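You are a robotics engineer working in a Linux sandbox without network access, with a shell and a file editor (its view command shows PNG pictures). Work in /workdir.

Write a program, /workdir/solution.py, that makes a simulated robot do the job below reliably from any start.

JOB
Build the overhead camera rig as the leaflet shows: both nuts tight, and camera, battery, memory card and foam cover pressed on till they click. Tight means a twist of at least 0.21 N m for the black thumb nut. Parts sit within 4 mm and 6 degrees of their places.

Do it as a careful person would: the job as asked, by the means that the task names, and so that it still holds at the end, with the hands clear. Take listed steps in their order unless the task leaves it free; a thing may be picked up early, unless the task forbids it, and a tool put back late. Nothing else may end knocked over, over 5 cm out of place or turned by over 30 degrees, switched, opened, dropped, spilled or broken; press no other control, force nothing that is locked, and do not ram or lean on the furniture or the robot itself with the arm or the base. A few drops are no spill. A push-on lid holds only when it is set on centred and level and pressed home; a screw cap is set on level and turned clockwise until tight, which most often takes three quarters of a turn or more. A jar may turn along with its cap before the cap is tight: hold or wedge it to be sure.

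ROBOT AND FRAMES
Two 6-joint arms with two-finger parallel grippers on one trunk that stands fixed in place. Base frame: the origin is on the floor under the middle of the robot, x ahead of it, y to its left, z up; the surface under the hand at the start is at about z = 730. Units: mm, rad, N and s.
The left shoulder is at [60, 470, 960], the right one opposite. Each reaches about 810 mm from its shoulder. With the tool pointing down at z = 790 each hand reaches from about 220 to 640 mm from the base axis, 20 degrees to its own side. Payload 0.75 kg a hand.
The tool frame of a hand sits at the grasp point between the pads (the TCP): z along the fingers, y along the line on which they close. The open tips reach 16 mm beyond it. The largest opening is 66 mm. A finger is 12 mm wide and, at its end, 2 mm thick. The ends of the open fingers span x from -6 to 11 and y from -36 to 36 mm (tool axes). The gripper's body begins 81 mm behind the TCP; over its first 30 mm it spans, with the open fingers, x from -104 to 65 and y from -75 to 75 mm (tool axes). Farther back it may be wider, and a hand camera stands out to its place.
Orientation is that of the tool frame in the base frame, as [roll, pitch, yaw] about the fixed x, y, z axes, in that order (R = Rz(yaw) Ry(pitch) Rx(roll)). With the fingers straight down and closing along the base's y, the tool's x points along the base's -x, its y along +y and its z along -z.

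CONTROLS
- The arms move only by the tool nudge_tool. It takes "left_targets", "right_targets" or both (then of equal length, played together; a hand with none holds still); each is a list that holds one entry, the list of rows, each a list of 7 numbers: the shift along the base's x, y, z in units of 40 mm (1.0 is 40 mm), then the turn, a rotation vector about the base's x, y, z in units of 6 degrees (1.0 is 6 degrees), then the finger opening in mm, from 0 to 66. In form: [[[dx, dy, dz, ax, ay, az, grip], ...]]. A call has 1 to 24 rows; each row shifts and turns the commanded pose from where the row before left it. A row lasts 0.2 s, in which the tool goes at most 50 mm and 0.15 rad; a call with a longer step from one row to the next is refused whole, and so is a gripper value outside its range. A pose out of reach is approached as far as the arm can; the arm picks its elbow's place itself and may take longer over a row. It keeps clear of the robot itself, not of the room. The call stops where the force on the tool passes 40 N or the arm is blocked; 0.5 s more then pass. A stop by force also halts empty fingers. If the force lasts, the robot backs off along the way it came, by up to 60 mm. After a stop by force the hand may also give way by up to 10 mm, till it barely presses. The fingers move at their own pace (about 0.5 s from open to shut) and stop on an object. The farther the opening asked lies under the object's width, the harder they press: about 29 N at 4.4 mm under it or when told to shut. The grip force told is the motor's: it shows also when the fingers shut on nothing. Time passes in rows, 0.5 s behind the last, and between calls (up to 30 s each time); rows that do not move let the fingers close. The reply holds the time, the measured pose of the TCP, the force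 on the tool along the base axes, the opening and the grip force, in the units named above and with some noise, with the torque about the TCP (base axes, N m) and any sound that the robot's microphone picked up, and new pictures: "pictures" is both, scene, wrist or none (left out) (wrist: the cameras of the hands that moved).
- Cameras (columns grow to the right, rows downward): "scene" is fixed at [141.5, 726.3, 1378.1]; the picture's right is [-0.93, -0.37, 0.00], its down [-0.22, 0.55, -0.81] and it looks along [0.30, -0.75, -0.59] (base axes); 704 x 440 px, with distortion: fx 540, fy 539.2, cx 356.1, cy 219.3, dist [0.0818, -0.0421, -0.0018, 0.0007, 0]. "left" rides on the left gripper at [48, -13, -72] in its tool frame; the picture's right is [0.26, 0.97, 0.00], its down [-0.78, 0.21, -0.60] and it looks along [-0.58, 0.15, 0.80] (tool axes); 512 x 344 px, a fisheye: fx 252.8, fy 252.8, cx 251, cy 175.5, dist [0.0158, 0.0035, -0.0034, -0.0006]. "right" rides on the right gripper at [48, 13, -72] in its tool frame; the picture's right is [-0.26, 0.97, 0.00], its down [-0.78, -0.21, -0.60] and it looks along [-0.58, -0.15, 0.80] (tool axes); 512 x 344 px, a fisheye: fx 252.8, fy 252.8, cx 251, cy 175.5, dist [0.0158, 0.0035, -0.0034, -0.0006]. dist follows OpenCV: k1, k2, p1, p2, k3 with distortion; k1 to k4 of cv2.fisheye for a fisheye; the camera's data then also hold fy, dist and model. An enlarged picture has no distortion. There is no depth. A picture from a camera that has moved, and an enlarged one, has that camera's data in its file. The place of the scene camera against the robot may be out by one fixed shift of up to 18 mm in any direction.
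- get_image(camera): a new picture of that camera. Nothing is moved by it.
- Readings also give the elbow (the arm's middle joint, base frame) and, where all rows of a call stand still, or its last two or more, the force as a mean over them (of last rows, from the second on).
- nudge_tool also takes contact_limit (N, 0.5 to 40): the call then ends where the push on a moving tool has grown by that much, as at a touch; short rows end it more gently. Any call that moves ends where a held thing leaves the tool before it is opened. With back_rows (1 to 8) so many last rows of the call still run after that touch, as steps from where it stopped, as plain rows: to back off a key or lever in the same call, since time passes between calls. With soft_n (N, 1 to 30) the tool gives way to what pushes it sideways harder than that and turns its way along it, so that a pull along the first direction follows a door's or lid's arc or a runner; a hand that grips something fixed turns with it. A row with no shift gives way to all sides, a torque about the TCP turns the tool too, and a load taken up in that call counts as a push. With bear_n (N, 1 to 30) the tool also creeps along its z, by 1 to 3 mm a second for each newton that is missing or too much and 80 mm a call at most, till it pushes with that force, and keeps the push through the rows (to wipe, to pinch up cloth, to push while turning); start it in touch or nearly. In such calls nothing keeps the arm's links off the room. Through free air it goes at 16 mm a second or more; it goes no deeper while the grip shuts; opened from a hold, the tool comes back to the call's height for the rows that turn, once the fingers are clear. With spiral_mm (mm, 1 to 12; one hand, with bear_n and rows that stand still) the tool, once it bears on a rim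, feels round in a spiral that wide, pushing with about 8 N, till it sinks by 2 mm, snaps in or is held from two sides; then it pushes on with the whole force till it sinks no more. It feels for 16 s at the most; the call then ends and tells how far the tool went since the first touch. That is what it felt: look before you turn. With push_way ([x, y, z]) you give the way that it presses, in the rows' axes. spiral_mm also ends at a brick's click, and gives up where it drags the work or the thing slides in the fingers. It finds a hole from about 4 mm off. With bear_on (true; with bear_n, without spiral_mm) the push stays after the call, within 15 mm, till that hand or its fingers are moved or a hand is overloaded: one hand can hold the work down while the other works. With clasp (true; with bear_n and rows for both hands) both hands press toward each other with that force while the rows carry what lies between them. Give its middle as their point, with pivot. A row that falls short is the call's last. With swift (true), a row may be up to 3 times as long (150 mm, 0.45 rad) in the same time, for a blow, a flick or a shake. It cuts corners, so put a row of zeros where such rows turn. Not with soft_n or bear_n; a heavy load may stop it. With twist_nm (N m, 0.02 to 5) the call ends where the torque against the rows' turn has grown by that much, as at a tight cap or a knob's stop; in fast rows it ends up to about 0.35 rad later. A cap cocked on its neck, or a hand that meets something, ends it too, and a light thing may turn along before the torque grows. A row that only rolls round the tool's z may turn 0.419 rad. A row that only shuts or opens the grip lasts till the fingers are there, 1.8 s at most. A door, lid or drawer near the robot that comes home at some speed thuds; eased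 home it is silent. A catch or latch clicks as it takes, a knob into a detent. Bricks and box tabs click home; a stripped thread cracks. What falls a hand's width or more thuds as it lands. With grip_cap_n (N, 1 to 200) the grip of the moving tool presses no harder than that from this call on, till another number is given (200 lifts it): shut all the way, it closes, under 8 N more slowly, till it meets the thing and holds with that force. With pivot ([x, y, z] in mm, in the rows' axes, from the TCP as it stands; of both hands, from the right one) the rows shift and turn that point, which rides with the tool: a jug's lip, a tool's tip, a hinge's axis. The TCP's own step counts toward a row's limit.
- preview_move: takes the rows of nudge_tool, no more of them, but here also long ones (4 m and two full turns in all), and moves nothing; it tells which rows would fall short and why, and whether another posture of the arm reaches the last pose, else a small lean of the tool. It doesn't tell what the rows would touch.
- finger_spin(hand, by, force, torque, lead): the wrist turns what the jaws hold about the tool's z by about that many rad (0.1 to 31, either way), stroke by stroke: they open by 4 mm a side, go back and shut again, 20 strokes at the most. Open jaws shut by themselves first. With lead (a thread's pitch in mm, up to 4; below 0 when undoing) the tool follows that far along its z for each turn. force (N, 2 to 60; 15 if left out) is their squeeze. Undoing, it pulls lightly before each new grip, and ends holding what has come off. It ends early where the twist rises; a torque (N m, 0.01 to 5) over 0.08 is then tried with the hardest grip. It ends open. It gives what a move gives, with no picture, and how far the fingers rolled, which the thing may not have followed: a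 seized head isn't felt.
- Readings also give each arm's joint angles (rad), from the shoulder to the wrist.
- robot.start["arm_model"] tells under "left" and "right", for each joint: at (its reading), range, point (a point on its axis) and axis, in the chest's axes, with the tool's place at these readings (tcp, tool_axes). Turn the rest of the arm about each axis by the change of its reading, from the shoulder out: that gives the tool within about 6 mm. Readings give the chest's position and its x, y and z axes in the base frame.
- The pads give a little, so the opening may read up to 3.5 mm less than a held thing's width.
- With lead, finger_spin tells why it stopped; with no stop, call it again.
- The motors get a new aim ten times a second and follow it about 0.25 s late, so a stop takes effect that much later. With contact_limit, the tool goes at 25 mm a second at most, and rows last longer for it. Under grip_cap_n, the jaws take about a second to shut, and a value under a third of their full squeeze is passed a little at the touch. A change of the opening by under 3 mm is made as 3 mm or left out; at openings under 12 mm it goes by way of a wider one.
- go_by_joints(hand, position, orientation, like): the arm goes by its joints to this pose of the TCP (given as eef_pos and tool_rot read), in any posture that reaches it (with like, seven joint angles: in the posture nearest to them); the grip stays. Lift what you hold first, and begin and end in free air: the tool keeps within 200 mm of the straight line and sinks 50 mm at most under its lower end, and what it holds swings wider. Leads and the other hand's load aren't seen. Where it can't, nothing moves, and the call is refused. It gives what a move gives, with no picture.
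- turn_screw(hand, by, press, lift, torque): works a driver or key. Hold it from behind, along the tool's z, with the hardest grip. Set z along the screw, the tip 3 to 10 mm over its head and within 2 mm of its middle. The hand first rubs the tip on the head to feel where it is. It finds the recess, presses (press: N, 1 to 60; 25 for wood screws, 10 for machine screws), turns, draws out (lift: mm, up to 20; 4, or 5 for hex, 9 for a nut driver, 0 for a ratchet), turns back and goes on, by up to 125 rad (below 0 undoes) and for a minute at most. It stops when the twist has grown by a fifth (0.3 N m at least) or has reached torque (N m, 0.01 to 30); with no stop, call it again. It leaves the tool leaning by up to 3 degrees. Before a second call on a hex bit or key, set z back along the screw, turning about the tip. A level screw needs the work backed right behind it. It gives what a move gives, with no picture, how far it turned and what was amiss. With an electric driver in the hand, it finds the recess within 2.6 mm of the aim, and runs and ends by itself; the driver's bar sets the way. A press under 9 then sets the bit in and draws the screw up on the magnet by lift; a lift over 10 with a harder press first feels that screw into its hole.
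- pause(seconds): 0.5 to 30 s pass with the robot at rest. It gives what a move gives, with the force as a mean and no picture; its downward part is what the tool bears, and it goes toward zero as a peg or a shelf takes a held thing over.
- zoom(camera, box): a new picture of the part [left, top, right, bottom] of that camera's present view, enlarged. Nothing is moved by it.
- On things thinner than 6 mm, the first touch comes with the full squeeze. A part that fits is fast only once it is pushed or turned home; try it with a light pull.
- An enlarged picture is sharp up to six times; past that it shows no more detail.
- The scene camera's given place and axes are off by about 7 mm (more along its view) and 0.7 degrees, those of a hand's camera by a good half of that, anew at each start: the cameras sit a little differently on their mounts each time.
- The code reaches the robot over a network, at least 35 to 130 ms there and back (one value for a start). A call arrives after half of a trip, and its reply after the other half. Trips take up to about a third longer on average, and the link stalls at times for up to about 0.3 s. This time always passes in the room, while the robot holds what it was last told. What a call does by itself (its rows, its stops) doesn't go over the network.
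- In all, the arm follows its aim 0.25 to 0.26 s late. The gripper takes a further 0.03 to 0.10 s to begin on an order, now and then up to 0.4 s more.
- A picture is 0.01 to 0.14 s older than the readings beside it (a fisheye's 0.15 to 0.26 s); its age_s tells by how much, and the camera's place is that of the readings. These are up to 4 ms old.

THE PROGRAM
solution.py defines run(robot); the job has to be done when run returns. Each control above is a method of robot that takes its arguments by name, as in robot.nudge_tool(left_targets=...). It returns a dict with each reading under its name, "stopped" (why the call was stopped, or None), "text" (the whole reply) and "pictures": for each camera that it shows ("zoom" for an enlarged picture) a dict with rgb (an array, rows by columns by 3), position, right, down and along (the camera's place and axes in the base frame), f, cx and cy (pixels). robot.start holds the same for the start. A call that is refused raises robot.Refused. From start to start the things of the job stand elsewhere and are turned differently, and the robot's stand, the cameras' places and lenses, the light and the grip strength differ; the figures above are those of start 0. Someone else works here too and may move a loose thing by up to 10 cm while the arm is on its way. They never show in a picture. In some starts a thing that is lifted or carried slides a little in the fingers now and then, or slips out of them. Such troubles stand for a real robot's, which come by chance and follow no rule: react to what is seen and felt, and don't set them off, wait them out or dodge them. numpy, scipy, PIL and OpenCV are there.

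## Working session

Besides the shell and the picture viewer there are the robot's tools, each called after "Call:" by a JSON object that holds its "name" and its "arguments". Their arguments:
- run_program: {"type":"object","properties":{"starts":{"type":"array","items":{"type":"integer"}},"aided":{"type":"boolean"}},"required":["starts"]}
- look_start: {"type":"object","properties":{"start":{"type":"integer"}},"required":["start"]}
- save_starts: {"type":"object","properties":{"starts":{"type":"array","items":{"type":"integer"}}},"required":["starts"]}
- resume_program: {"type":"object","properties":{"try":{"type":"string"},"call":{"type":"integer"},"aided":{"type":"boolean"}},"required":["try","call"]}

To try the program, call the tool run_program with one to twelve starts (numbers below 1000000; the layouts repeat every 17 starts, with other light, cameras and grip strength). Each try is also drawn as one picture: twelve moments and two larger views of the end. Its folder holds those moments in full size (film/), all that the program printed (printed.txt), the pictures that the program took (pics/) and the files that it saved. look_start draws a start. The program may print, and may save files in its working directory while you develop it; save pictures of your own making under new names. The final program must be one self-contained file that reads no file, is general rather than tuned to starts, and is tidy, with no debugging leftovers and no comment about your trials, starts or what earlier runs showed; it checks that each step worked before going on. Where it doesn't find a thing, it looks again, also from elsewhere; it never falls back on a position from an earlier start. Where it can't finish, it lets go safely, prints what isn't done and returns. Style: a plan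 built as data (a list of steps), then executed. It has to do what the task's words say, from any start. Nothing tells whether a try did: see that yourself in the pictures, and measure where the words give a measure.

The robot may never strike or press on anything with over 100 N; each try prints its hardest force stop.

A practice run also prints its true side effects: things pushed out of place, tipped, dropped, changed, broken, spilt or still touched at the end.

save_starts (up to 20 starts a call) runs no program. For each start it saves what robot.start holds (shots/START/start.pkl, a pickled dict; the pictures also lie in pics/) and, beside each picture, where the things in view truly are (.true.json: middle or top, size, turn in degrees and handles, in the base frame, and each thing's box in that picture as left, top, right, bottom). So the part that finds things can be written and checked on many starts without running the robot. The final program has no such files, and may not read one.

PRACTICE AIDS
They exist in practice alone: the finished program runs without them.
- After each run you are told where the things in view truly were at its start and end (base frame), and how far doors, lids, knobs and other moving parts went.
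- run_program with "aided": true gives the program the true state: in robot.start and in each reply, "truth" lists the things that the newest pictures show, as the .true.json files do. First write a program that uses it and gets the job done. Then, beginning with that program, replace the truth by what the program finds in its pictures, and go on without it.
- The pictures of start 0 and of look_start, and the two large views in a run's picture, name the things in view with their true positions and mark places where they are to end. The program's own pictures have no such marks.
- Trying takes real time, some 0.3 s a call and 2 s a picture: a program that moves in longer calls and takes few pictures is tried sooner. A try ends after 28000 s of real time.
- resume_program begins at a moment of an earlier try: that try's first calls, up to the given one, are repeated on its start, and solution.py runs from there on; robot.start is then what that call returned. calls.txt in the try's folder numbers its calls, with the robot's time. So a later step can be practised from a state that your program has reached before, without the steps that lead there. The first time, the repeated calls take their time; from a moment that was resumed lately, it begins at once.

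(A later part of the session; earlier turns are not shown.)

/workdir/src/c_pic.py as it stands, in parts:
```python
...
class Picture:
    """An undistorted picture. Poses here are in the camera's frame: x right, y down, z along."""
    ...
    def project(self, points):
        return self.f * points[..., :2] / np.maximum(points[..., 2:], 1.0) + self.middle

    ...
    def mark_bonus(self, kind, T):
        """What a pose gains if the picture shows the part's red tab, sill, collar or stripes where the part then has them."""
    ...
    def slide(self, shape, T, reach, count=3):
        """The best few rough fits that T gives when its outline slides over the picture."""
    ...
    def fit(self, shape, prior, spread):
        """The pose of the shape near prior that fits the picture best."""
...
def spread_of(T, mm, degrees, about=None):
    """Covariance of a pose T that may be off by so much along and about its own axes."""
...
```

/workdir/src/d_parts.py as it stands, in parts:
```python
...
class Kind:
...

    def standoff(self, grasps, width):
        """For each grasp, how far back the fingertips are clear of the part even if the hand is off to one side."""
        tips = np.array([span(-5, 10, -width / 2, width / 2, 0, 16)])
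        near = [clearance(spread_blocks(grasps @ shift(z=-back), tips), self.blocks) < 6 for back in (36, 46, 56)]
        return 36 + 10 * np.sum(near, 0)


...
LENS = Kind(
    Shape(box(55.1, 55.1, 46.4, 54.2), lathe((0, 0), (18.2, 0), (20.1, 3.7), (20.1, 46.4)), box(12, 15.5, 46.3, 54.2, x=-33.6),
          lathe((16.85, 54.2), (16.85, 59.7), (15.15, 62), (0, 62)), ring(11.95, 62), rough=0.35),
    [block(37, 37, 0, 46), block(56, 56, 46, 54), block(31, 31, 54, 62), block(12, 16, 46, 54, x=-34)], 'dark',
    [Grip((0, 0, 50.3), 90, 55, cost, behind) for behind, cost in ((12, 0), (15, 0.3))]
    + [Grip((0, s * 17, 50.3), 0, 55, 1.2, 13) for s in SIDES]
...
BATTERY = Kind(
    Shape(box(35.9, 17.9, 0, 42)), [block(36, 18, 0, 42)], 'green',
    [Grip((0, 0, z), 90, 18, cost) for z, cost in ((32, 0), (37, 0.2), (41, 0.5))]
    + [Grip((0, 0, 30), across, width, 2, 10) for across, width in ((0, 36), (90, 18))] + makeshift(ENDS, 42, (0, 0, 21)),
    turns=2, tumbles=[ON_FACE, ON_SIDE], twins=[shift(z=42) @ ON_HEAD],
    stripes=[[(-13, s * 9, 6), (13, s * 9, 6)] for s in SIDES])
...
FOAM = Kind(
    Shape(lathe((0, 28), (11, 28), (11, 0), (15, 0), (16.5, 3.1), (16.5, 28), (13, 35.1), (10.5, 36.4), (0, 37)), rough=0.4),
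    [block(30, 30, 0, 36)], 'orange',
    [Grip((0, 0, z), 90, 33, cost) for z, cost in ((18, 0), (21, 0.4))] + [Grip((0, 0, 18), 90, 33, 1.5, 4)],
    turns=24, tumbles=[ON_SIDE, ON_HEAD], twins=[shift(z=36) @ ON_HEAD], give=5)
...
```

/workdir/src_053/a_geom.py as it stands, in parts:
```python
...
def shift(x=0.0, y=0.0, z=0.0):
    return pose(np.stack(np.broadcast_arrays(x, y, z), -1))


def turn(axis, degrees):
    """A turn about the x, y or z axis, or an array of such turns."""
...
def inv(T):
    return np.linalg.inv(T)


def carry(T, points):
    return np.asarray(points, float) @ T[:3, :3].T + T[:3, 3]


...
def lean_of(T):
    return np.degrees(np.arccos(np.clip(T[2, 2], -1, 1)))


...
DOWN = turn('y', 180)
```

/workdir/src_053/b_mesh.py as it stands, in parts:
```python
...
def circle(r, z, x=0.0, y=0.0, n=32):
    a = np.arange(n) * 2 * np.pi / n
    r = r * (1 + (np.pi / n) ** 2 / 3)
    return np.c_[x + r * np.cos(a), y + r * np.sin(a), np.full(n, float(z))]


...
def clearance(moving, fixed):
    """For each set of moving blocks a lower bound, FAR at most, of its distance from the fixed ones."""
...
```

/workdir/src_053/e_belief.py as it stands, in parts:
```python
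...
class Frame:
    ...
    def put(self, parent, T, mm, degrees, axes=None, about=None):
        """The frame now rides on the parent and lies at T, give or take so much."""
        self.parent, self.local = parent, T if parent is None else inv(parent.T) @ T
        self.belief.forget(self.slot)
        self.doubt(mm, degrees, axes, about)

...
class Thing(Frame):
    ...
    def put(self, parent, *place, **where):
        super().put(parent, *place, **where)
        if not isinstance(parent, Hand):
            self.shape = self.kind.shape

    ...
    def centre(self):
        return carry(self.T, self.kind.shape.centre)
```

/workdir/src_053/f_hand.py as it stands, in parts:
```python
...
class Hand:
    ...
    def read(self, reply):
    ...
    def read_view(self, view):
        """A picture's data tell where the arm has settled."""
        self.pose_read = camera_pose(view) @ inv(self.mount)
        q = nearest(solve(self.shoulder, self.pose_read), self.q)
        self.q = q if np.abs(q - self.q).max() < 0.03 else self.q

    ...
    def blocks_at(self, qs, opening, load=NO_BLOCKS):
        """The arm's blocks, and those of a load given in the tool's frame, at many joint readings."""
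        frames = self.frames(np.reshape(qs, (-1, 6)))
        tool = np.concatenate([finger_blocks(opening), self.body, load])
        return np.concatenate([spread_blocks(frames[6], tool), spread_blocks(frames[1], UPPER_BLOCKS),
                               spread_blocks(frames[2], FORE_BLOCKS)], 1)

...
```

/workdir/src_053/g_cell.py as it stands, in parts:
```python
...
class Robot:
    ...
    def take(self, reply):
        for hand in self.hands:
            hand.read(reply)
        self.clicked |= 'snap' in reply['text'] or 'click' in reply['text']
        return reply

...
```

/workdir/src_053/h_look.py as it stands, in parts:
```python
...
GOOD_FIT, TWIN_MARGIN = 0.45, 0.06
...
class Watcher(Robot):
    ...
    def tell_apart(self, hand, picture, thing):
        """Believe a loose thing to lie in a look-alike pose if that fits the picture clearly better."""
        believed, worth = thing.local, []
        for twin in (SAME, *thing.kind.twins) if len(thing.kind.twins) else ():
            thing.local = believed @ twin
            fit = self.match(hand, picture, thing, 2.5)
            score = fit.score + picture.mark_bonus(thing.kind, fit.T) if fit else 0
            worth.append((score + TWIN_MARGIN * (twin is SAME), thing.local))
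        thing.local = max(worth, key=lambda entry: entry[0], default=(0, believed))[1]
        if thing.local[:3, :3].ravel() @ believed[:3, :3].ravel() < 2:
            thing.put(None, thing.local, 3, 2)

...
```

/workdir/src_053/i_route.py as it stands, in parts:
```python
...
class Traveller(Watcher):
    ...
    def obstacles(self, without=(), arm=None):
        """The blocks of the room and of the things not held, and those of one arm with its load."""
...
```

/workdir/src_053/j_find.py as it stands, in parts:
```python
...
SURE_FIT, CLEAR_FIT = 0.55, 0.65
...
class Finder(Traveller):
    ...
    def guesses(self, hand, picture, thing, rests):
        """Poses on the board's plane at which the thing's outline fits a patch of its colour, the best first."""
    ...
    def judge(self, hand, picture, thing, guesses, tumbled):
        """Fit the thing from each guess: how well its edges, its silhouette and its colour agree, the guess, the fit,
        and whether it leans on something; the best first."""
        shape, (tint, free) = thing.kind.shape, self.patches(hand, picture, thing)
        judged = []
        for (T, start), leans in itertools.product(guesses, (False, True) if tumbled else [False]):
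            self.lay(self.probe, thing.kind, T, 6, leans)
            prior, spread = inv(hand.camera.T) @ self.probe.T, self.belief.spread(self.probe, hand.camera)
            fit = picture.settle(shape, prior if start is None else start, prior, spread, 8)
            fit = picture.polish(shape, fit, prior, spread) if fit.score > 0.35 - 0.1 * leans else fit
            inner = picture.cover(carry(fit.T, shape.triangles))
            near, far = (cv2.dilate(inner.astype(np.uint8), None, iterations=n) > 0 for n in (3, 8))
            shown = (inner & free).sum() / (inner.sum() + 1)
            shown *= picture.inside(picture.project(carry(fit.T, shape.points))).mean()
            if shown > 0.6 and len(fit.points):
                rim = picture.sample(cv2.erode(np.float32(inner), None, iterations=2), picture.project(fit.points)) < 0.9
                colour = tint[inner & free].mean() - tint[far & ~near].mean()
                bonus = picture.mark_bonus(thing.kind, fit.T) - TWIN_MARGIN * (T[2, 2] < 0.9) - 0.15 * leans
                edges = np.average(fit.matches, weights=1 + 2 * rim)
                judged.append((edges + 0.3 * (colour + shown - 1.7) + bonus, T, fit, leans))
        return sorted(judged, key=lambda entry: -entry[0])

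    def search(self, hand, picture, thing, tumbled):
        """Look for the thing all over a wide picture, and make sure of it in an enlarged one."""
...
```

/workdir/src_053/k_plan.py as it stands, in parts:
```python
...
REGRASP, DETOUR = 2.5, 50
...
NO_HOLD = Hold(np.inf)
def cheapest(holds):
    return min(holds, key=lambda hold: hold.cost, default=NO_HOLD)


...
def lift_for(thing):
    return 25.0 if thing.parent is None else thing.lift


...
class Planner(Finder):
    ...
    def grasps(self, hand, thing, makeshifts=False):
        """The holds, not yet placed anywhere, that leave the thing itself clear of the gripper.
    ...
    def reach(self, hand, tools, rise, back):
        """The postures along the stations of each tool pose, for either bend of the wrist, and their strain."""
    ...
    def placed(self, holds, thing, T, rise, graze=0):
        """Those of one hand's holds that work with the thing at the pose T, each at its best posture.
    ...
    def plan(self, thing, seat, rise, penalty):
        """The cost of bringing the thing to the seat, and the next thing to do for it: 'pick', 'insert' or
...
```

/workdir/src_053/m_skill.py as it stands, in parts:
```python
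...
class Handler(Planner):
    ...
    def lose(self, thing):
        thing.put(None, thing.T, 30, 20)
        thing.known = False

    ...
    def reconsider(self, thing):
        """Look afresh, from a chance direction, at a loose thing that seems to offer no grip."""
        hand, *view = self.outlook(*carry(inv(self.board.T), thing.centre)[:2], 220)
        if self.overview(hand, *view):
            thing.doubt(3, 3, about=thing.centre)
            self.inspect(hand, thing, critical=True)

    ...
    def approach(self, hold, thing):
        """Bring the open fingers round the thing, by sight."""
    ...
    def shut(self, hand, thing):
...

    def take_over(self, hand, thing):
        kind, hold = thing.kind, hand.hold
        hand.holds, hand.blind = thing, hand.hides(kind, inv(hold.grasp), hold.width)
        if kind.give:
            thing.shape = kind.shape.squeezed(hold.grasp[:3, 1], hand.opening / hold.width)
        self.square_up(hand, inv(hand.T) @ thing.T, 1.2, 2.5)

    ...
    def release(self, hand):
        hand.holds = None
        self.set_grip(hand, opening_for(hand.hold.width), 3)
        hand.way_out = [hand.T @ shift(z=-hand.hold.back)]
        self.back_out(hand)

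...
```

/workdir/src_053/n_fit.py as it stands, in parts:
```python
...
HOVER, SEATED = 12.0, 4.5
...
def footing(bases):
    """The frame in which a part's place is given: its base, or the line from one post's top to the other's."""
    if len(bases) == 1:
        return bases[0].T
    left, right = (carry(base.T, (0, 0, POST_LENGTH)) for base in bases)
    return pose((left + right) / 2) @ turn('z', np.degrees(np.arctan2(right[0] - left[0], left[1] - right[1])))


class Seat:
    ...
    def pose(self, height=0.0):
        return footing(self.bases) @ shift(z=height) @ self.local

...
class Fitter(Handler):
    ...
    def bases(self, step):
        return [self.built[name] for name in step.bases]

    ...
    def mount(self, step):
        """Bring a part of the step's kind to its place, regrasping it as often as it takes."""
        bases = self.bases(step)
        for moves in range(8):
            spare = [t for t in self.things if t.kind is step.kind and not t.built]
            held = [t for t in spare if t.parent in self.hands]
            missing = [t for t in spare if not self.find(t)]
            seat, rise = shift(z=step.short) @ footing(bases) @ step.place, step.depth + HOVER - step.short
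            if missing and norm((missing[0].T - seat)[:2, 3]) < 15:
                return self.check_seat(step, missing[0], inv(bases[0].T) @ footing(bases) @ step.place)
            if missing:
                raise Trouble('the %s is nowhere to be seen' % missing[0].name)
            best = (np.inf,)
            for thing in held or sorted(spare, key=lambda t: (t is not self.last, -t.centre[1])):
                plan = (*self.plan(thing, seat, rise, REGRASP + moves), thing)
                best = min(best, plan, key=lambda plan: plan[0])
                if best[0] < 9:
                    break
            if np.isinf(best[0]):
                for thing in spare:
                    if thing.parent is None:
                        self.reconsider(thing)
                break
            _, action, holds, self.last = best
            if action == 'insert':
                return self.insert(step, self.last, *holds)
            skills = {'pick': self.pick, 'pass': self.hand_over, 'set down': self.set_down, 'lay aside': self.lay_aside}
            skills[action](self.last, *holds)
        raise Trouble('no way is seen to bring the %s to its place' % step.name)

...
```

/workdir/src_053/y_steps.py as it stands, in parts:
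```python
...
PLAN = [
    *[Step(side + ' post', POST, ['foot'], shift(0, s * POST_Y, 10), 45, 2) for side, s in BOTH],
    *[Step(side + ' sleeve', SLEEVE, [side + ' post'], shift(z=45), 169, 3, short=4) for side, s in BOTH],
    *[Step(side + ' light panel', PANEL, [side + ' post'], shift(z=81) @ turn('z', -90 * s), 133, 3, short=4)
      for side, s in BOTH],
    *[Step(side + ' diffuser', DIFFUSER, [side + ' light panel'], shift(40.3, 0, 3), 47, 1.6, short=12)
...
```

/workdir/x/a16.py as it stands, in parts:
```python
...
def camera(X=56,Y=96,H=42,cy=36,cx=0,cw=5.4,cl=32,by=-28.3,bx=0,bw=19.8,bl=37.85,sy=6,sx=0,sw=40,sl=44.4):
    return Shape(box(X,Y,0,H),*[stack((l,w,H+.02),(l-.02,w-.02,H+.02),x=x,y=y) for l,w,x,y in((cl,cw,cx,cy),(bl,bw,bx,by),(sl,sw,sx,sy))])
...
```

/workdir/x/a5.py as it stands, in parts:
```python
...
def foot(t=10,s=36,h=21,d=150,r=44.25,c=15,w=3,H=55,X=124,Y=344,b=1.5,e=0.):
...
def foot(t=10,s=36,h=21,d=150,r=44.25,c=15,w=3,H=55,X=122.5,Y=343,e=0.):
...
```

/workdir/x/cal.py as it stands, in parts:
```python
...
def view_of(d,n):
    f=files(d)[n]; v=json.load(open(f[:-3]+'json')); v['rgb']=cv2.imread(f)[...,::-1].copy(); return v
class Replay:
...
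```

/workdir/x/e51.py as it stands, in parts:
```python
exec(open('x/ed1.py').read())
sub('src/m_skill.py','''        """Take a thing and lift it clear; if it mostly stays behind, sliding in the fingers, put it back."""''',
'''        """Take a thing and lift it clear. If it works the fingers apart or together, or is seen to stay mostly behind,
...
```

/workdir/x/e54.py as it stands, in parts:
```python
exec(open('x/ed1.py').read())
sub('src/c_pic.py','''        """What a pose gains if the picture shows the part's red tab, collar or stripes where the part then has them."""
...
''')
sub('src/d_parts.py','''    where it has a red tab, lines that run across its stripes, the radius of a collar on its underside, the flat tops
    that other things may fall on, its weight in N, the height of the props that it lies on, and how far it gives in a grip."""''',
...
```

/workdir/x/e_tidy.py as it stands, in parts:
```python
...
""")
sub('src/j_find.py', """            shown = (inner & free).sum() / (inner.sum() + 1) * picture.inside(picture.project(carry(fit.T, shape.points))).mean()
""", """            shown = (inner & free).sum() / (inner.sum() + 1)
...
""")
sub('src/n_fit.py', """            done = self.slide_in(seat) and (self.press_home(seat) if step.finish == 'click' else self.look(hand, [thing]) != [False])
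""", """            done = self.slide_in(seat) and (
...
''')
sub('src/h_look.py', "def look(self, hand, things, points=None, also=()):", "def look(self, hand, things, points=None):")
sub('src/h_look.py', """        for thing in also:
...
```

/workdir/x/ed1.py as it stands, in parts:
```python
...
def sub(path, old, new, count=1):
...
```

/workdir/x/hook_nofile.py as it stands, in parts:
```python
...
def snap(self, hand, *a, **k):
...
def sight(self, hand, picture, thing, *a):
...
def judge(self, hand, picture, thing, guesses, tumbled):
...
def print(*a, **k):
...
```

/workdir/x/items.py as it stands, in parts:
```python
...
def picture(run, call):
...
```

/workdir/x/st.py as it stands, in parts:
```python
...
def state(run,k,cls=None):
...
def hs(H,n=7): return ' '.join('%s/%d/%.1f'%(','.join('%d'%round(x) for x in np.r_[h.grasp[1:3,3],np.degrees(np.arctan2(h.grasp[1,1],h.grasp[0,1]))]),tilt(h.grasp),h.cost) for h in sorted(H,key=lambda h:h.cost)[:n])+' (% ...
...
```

```bash
cd /workdir && cat > x/e55.py <<'EOF'
exec(open('x/ed1.py').read())
sub('src/d_parts.py','''    def standoff(self, grasps, width):''','''    def rarity(self, T):
        """What a pose in a level frame loses for being unlikely: a part with a sill hardly ever lands on its head."""
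        return 0.09 if self.sill and T[2, 2] < -0.9 else 0.0

    def standoff(self, grasps, width):''')
sub('src/h_look.py','''            score = fit.score + picture.mark_bonus(thing.kind, fit.T) if fit else 0
''','''            score = fit.score + picture.mark_bonus(thing.kind, fit.T) - thing.kind.rarity(thing.T) if fit else 0
''')
sub('src/j_find.py','''                bonus = picture.mark_bonus(thing.kind, fit.T) - TWIN_MARGIN * (T[2, 2] < 0.9) - 0.15 * leans
''','''                bonus = picture.mark_bonus(thing.kind, fit.T) - thing.kind.rarity(T)
                bonus -= TWIN_MARGIN * (T[2, 2] < 0.9) + 0.15 * leans
''')
sub('src/m_skill.py','''    def take_over(self, hand, thing):''','''    def swivel(self, thing):
        """Turn a loose thing that offers no grip to where it does, by shutting the fingers on it askew."""
        middle = pose(thing.centre)
        for degrees in (12, -12, 22, -22, 32, -32):
            T = middle @ turn('z', degrees) @ inv(middle) @ thing.T
            hold = cheapest(hold for hand in self.hands
                            for hold in self.placed(self.grasps(hand, thing, True), thing, T, lift_for(thing)))
            if hold is not NO_HOLD:
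                self.approach(hold, thing)
                self.shut(hold.hand, thing)
                thing.put(None, T, 3, 4, about=thing.centre)
                return self.release(hold.hand)

    def take_over(self, hand, thing):''')
sub('src/n_fit.py','''                        self.reconsider(thing)
''','''                        self.reconsider(thing)
                        if self.setbacks > 2:
                            self.swivel(thing)
''')
EOF
python3 x/e55.py && ./py build.py && sed -n '/def put/,/def doubt/p' src/e_belief.py && cat > x/t_sw.py <<'EOF'
exec(open('x/st.py').read())
import time
for run,K,st in (('runs/053_start154',BATTERY,PLAN[-3]),('runs/049_start148',FOAM,PLAN[-1])):
    w=state(run,99); w.setbacks=3
    t=[t for t in w.things if t.kind is K][0]
    mid=pose(t.centre)
    for deg in (0,12,-12,22,-22,32,-32,45,-45):
        T=mid@turn('z',deg)@inv(mid)@t.T
        print(run,deg,[hs(w.placed(w.grasps(h,t,True),t,T,25),3) for h in w.hands],flush=True)
    t0=time.time()
    try: w.swivel(t)
    except Trouble as e: print('trouble',e)
    seat=shift(z=st.short)@footing(w.bases(st))@st.place
    print(t.centre,w.plan(t,seat,st.depth+HOVER-st.short,REGRASP)[:2],time.time()-t0,w.bad)
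EOF
./py x/t_sw.py
```

```text
    def put(self, parent, T, mm, degrees, axes=None, about=None):
        """The frame now rides on the parent and lies at T, give or take so much."""
        self.parent, self.local = parent, T if parent is None else inv(parent.T) @ T
        self.belief.forget(self.slot)
        self.doubt(mm, degrees, axes, about)

    def rides_on(self, frame):
        return self is frame or (isinstance(self.parent, Frame) and self.parent.rides_on(frame)) or self.parent is frame


class Thing(Frame):
    """A part or a rack. known tells whether it has been found, built whether it is in its place in the rig,
    and lift how far it has to rise to come free."""

    lift = 40.0

    def __init__(self, belief, name, kind):
        super().__init__(belief)
        self.name, self.kind, self.shape = name, kind, kind.shape
        self.known = self.built = False
        self.sightings = 0

    def put(self, parent, *place, **where):
        super().put(parent, *place, **where)
        if not isinstance(parent, Hand):
            self.shape = self.kind.shape

    def doubt(self, *how, **where):
runs/053_start154 0 [' (0)', ' (0)']
runs/053_start154 12 [' (0)', ' (0)']
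runs/053_start154 -12 [' (0)', ' (0)']
runs/053_start154 22 [' (0)', ' (0)']
runs/053_start154 -22 [' (0)', ' (0)']
runs/053_start154 32 [' (0)', ' (0)']
runs/053_start154 -32 [' (0)', ' (0)']
runs/053_start154 45 [' (0)', ' (0)']
runs/053_start154 -45 [' (0)', ' (0)']
[585.37  99.35 748.9 ] (inf, None) 1.3346834182739258 []
runs/049_start148 0 [' (0)', ' (0)']
runs/049_start148 12 [' (0)', ' (0)']
runs/049_start148 -12 [' (0)', ' (0)']
runs/049_start148 22 [' (0)', ' (0)']
runs/049_start148 -22 [' (0)', ' (0)']
runs/049_start148 32 [' (0)', ' (0)']
runs/049_start148 -32 [' (0)', ' (0)']
runs/049_start148 45 [' (0)', ' (0)']
runs/049_start148 -45 [' (0)', ' (0)']
[ 633.01 -117.87  759.05] (inf, None) 1.9528968334197998 []
```

```bash
cd /workdir && cat > x/t_lens.py <<'EOF'
exec(open('x/cal.py').read())
import time
d='runs/053_start159'
r=Replay(d,Fitter); w=r.w=state(d,15,Fitter); w.robot=r
t=[t for t in w.things if t.kind is LENS][0]; w.lose(t); st=PLAN[13]
rows=[x for x in r.R if x[1]!='lag']
n_done=0
for i,x in enumerate(rows):
    if x[0]<=725: continue
    if x[0]>770: break
    if x[1]!='view': w.take(dict(x[3],text='')); fresh=True; continue
    if not fresh or x[0]<731 or x[2]!='right': continue
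    fresh=False; r.n=x[0]; r.more=[]
    for q in rows[i+1:]:
        if q[1]!='view': break
        r.more.append(q[0])
    h=w.right; pic=w.snap(h); w.lose(t)
    for u in (w.bridge,w.foot): w.sight(h,pic,u,SURE_FIT)
    j=w.judge(h,pic,t,[(T,None) for T in w.guesses(h,pic,t,LENS.steady)],True)
    ok=w.search(h,pic,t,True)
    print(x[0],r.more,['%.2f/%.2f%s'%(a,f.score,'L'*l) for a,T,f,l in j[:3]],ok,t.centre.round(),round(lean_of(t.T)),t.T[2,:3].round(2),flush=True)
    if ok and n_done<1:
        n_done+=1; t0=time.time(); w.setbacks=1
        p=w.plan(t,shift(z=st.short)@footing(w.bases(st))@st.place,st.depth+HOVER-st.short,REGRASP); print('plan',p[:2],hs(p[2]),time.time()-t0)
EOF
./py x/t_lens.py
```

```text
731 [] ['0.40/0.45', '0.39/0.49', '0.39/0.44'] False [ 495. -257.  773.] 0 [ 0. -0.  1.]
733 [] ['0.40/0.49', '0.39/0.46', '0.35/0.46'] False [ 495. -257.  773.] 0 [ 0. -0.  1.]
735 [736] ['0.43/0.45', '0.42/0.44', '0.38/0.45'] False [ 495. -257.  773.] 0 [ 0. -0.  1.]
738 [] ['0.10/0.40'] False [ 495. -257.  773.] 0 [ 0. -0.  1.]
740 [] ['0.14/0.53', '0.13/0.50', '0.07/0.59L'] False [ 495. -257.  773.] 0 [ 0. -0.  1.]
742 [] ['0.37/0.48', '0.36/0.48', '0.35/0.46'] False [ 495. -257.  773.] 0 [ 0. -0.  1.]
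756 [] ['0.38/0.47', '0.37/0.44', '0.36/0.45'] False [ 495. -257.  773.] 0 [ 0. -0.  1.]
758 [] ['0.37/0.45', '0.35/0.43', '0.33/0.47'] False [ 495. -257.  773.] 0 [ 0. -0.  1.]
760 [] ['0.31/0.44', '0.29/0.43', '0.29/0.42'] False [ 495. -257.  773.] 0 [ 0. -0.  1.]
762 [763] ['0.57/0.42', '0.48/0.50L', '0.40/0.43'] False [ 495. -257.  773.] 0 [ 0. -0.  1.]
765 [] ['0.43/0.51', '0.40/0.48', '0.33/0.44'] False [ 495. -257.  773.] 0 [ 0. -0.  1.]
768 [] ['0.42/0.51', '0.40/0.53', '0.40/0.52'] False [ 495. -257.  773.] 0 [ 0. -0.  1.]
```

```bash
cd /workdir && cat > x/t_lens2.py <<'EOF'
exec(open('x/cal.py').read())
d='runs/053_start159'
r=Replay(d,Fitter); w=r.w=state(d,15,Fitter); w.robot=r
t=[t for t in w.things if t.kind is LENS][0]; w.lose(t)
for x in r.R:
    if x[1] not in('lag','view') and 725<x[0]<=735: w.take(dict(x[3],text=''))
h=w.right; v=view_of(d,736); h.read_view(v); pic=Picture(v); view=inv(h.camera.T)
found=[]
for tilt in (45,55,65,75):
  for roll in (-30,0,30):
    for head in range(-40,70,12):
        R=turn('z',head)@turn('y',-tilt)@turn('z',roll)
        T=shift(463,-272,768)@shift(*-carry(R,LENS.shape.centre))@R
        for f in pic.slide(LENS.shape,view@T,50,1): found.append((f.score,tilt,roll,head,f.T))
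found.sort(key=lambda e:-e[0]); out=[]
for s,a,b,c,T in found[:10]:
    f=pic.fit(LENS.shape,T,2*spread_of(T,5,7,carry(T,LENS.shape.centre))); W=h.camera.T@f.T
    print(round(s,2),a,b,c,'->',round(f.score,2),'lean',round(lean_of(W)),'up in part',W[2,:3].round(2),'centre',carry(W,LENS.shape.centre).round(),'low',carry(W,LENS.shape.corners)[:,2].min().round(1))
    out.append(f)
f=max(out,key=lambda f:f.score); im=np.ascontiguousarray(pic.rgb[...,::-1])
for u,vv in pic.project(f.points).round().astype(int): cv2.circle(im,(u,vv),1,(0,255,0))
cv2.imwrite('v/l.png',im)
print([ (R[2,:3].round(2),carry(R,LENS.shape.centre)[2].round(1)) for R in LENS.rests])
EOF
./py x/t_lens2.py; cat > x/t_sw2.py <<'EOF'
exec(open('x/st.py').read())
w=state('runs/053_start154',99); w.setbacks=3
t=[t for t in w.things if t.kind is BATTERY][0]
print(t.T.round(2),w.foot.T[:3,3],w.board.T[:3,3])
h=w.left; fixed=w.obstacles([t])
# any tool orientation with the TCP over the thing
res=[]
for head in range(0,360,15):
  for lean in (0,10,20,30,40,50,60):
    for spin in range(0,360,30):
      T=pose(t.centre+(0,0,8))@turn('z',head)@turn('y',lean)@turn('z',spin-head)@DOWN
      res.append((head,lean,spin,T))
Ts=np.array([r[3] for r in res]); c,q=w.reach(h,Ts,25,np.full(len(Ts),36.))
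ok=[]
for i,j in np.argwhere(np.isfinite(c)):
    b=h.blocks_at(q[i,j],52); room=min(clearance(b[:,:8],fixed).min(),clearance(b[:,8:],fixed).min()/2-1)
    ok.append((round(float(room),1),res[i][:3],round(float(c[i,j]),1),round(float(Ts[i][2,1]),2)))
ok.sort(key=lambda e:-e[0]); print(len(ok)); print(ok[:25])
EOF
./py x/t_sw2.py
```

```text
0.5 65 -30 20 -> 0.64 lean 69 up in part [0.8  0.48 0.35] centre [ 465. -269.  768.] low 717.1
0.43 75 -30 20 -> 0.64 lean 69 up in part [0.8  0.48 0.36] centre [ 465. -269.  768.] low 716.9
0.43 75 0 20 -> 0.55 lean 71 up in part [0.94 0.05 0.33] centre [ 465. -271.  773.] low 729.8
0.41 55 -30 20 -> 0.41 lean 57 up in part [0.72 0.43 0.55] centre [ 461. -270.  767.] low 714.1
0.41 65 0 20 -> 0.55 lean 69 up in part [ 0.94 -0.01  0.35] centre [ 466. -272.  768.] low 725.5
0.4 65 30 20 -> 0.54 lean 70 up in part [ 0.82 -0.45  0.35] centre [ 467. -275.  768.] low 717.5
0.38 75 30 20 -> 0.56 lean 71 up in part [ 0.83 -0.44  0.33] centre [ 466. -273.  774.] low 723.7
0.37 55 -30 8 -> 0.44 lean 57 up in part [0.72 0.43 0.54] centre [ 462. -271.  772.] low 718.6
0.37 55 30 32 -> 0.39 lean 55 up in part [ 0.72 -0.4   0.57] centre [ 464. -277.  763.] low 710.2
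0.36 65 0 8 -> 0.41 lean 64 up in part [0.9  0.06 0.44] centre [ 464. -273.  765.] low 719.4
[(array([0., 0., 1.]), np.float64(31.0)), (array([-0.98,  0.  ,  0.17]), np.float64(38.4)), (array([0.91, 0.  , 0.42]), np.float64(43.5)), (array([0.  , 0.98, 0.17]), np.float64(32.5)), (array([ 0.  , -0.98,  0.17]), np.float64(32.5)), (array([ 0.,  0., -1.]), np.float64(31.0))]
[[  0.96   0.02   0.29 579.29]
 [ -0.29   0.01   0.96  79.25]
 [  0.02  -1.     0.02 748.58]
 [  0.     0.     0.     1.  ]] [489.21 -24.04 742.04] [458.69  -8.11 741.67]
465
[(-9.0, (105, 30, 150), 0.7, 0.35), (-9.0, (105, 30, 150), 0.7, 0.35), (-9.0, (105, 60, 300), 0.5, -0.22), (-9.0, (105, 60, 300), 0.5, -0.22), (-9.6, (120, 20, 30), 0.8, -0.34), (-9.6, (120, 20, 30), 1.2, -0.34), (-9.7, (105, 30, 60), 0.6, -0.35), (-9.7, (105, 30, 60), 0.7, -0.35), (-9.7, (120, 20, 60), 0.8, -0.3), (-9.7, (120, 20, 60), 1.2, -0.3), (-10.1, (120, 20, 330), 0.8, -0.17), (-10.2, (105, 40, 90), 0.5, -0.17), (-10.2, (105, 40, 90), 0.5, -0.17), (-10.2, (105, 50, 270), 0.5, 0.2), (-10.2, (105, 50, 270), 0.5, 0.2), (-10.3, (105, 40, 270), 0.5, 0.17), (-10.3, (105, 40, 270), 0.5, 0.17), (-10.4, (105, 40, 150), 0.5, 0.45), (-10.4, (105, 40, 150), 0.5, 0.45), (-10.5, (105, 40, 60), 0.5, -0.45), (-10.5, (105, 40, 60), 0.5, -0.45), (-10.6, (120, 20, 0), 0.8, -0.3), (-10.6, (120, 20, 0), 1.2, -0.3), (-10.9, (120, 20, 150), 1.2, 0.17), (-11.0, (105, 30, 90), 0.6, -0.13)]
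```

View /workdir/v/l.png

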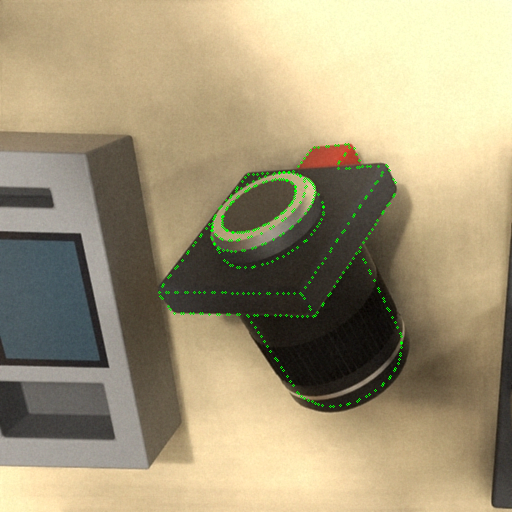

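```bash
cd /workdir; wc -l src/*.py; grep -n "corners" src/*.py; grep -n "swivel" src/*.py
```

```text
    94 src/a_geom.py
   138 src/b_mesh.py
   260 src/c_pic.py
   202 src/d_parts.py
   122 src/e_belief.py
   260 src/f_hand.py
   104 src/g_cell.py
   100 src/h_look.py
   160 src/i_route.py
   255 src/j_find.py
   221 src/k_plan.py
   277 src/m_skill.py
   334 src/n_fit.py
    27 src/y_steps.py
    28 src/z_run.py
  2582 total
src/b_mesh.py:72:        corners = self.triangles.reshape(-1, 3)
src/b_mesh.py:73:        self.low, self.high = corners.min(0), corners.max(0)
src/b_mesh.py:75:        self.corners = np.array(list(itertools.product(*zip(self.low, self.high))))
src/b_mesh.py:94:# ---------------------------------------------------------------- blocks (convex bodies of 8 corners)
src/c_pic.py:94:        """The pixels that convex bodies, given by their corners, cover."""
src/c_pic.py:96:        for corners in np.clip(self.project(solids[solids[..., 2].max(1) > 5]), -3e4, 3e4).round().astype(np.int32):
src/c_pic.py:97:            cv2.fillConvexPoly(mask, cv2.convexHull(corners), 1)
src/d_parts.py:28:        self.rests = [shift(*-carry(T, shape.centre)[:2], props * (k == 0) - carry(T, shape.corners)[:, 2].min()) @ T
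src/h_look.py:96:        picture = self.snap(hand, carry(hand.T, shape.corners), 25)
src/i_route.py:70:        """Cut the corners of a chain of postures where there is room."""
src/j_find.py:18:    centre, corners = carry(T, kind.shape.centre)[:2], carry(T, kind.blocks).reshape(-1, 3)
src/j_find.py:21:    beyond = corners[corners[:, 2] < corners[:, 2].min() + 2] @ outward - half[i]
src/j_find.py:48:        if carry(T, kind.shape.corners)[:, 2].min() < -BOARD_HEIGHT / 2:
src/j_find.py:149:        close = self.snap(hand, np.concatenate([carry(hand.camera.T @ place @ twin, kind.shape.corners)
src/m_skill.py:230:        corners = spread_blocks(ways, thing.kind.blocks).reshape(len(ways), -1, 3)
src/m_skill.py:231:        ways = shift(*-corners.mean(1).T[:2], 2 - corners[..., 2].min(1)) @ ways
src/n_fit.py:212:        pictures = [(hand, self.snap(hand, carry(place, thing.kind.shape.corners), 20)) for hand in lookers]
src/m_skill.py:5:# How a thing may have moved in the fingers: a slide downward in mm and a swivel in degrees.
src/m_skill.py:56:        """What the fingers grip is square and centred between them, but may slide and swivel there by about so much."""
src/m_skill.py:138:    def swivel(self, thing):
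src/n_fit.py:297:                            self.swivel(thing)
```

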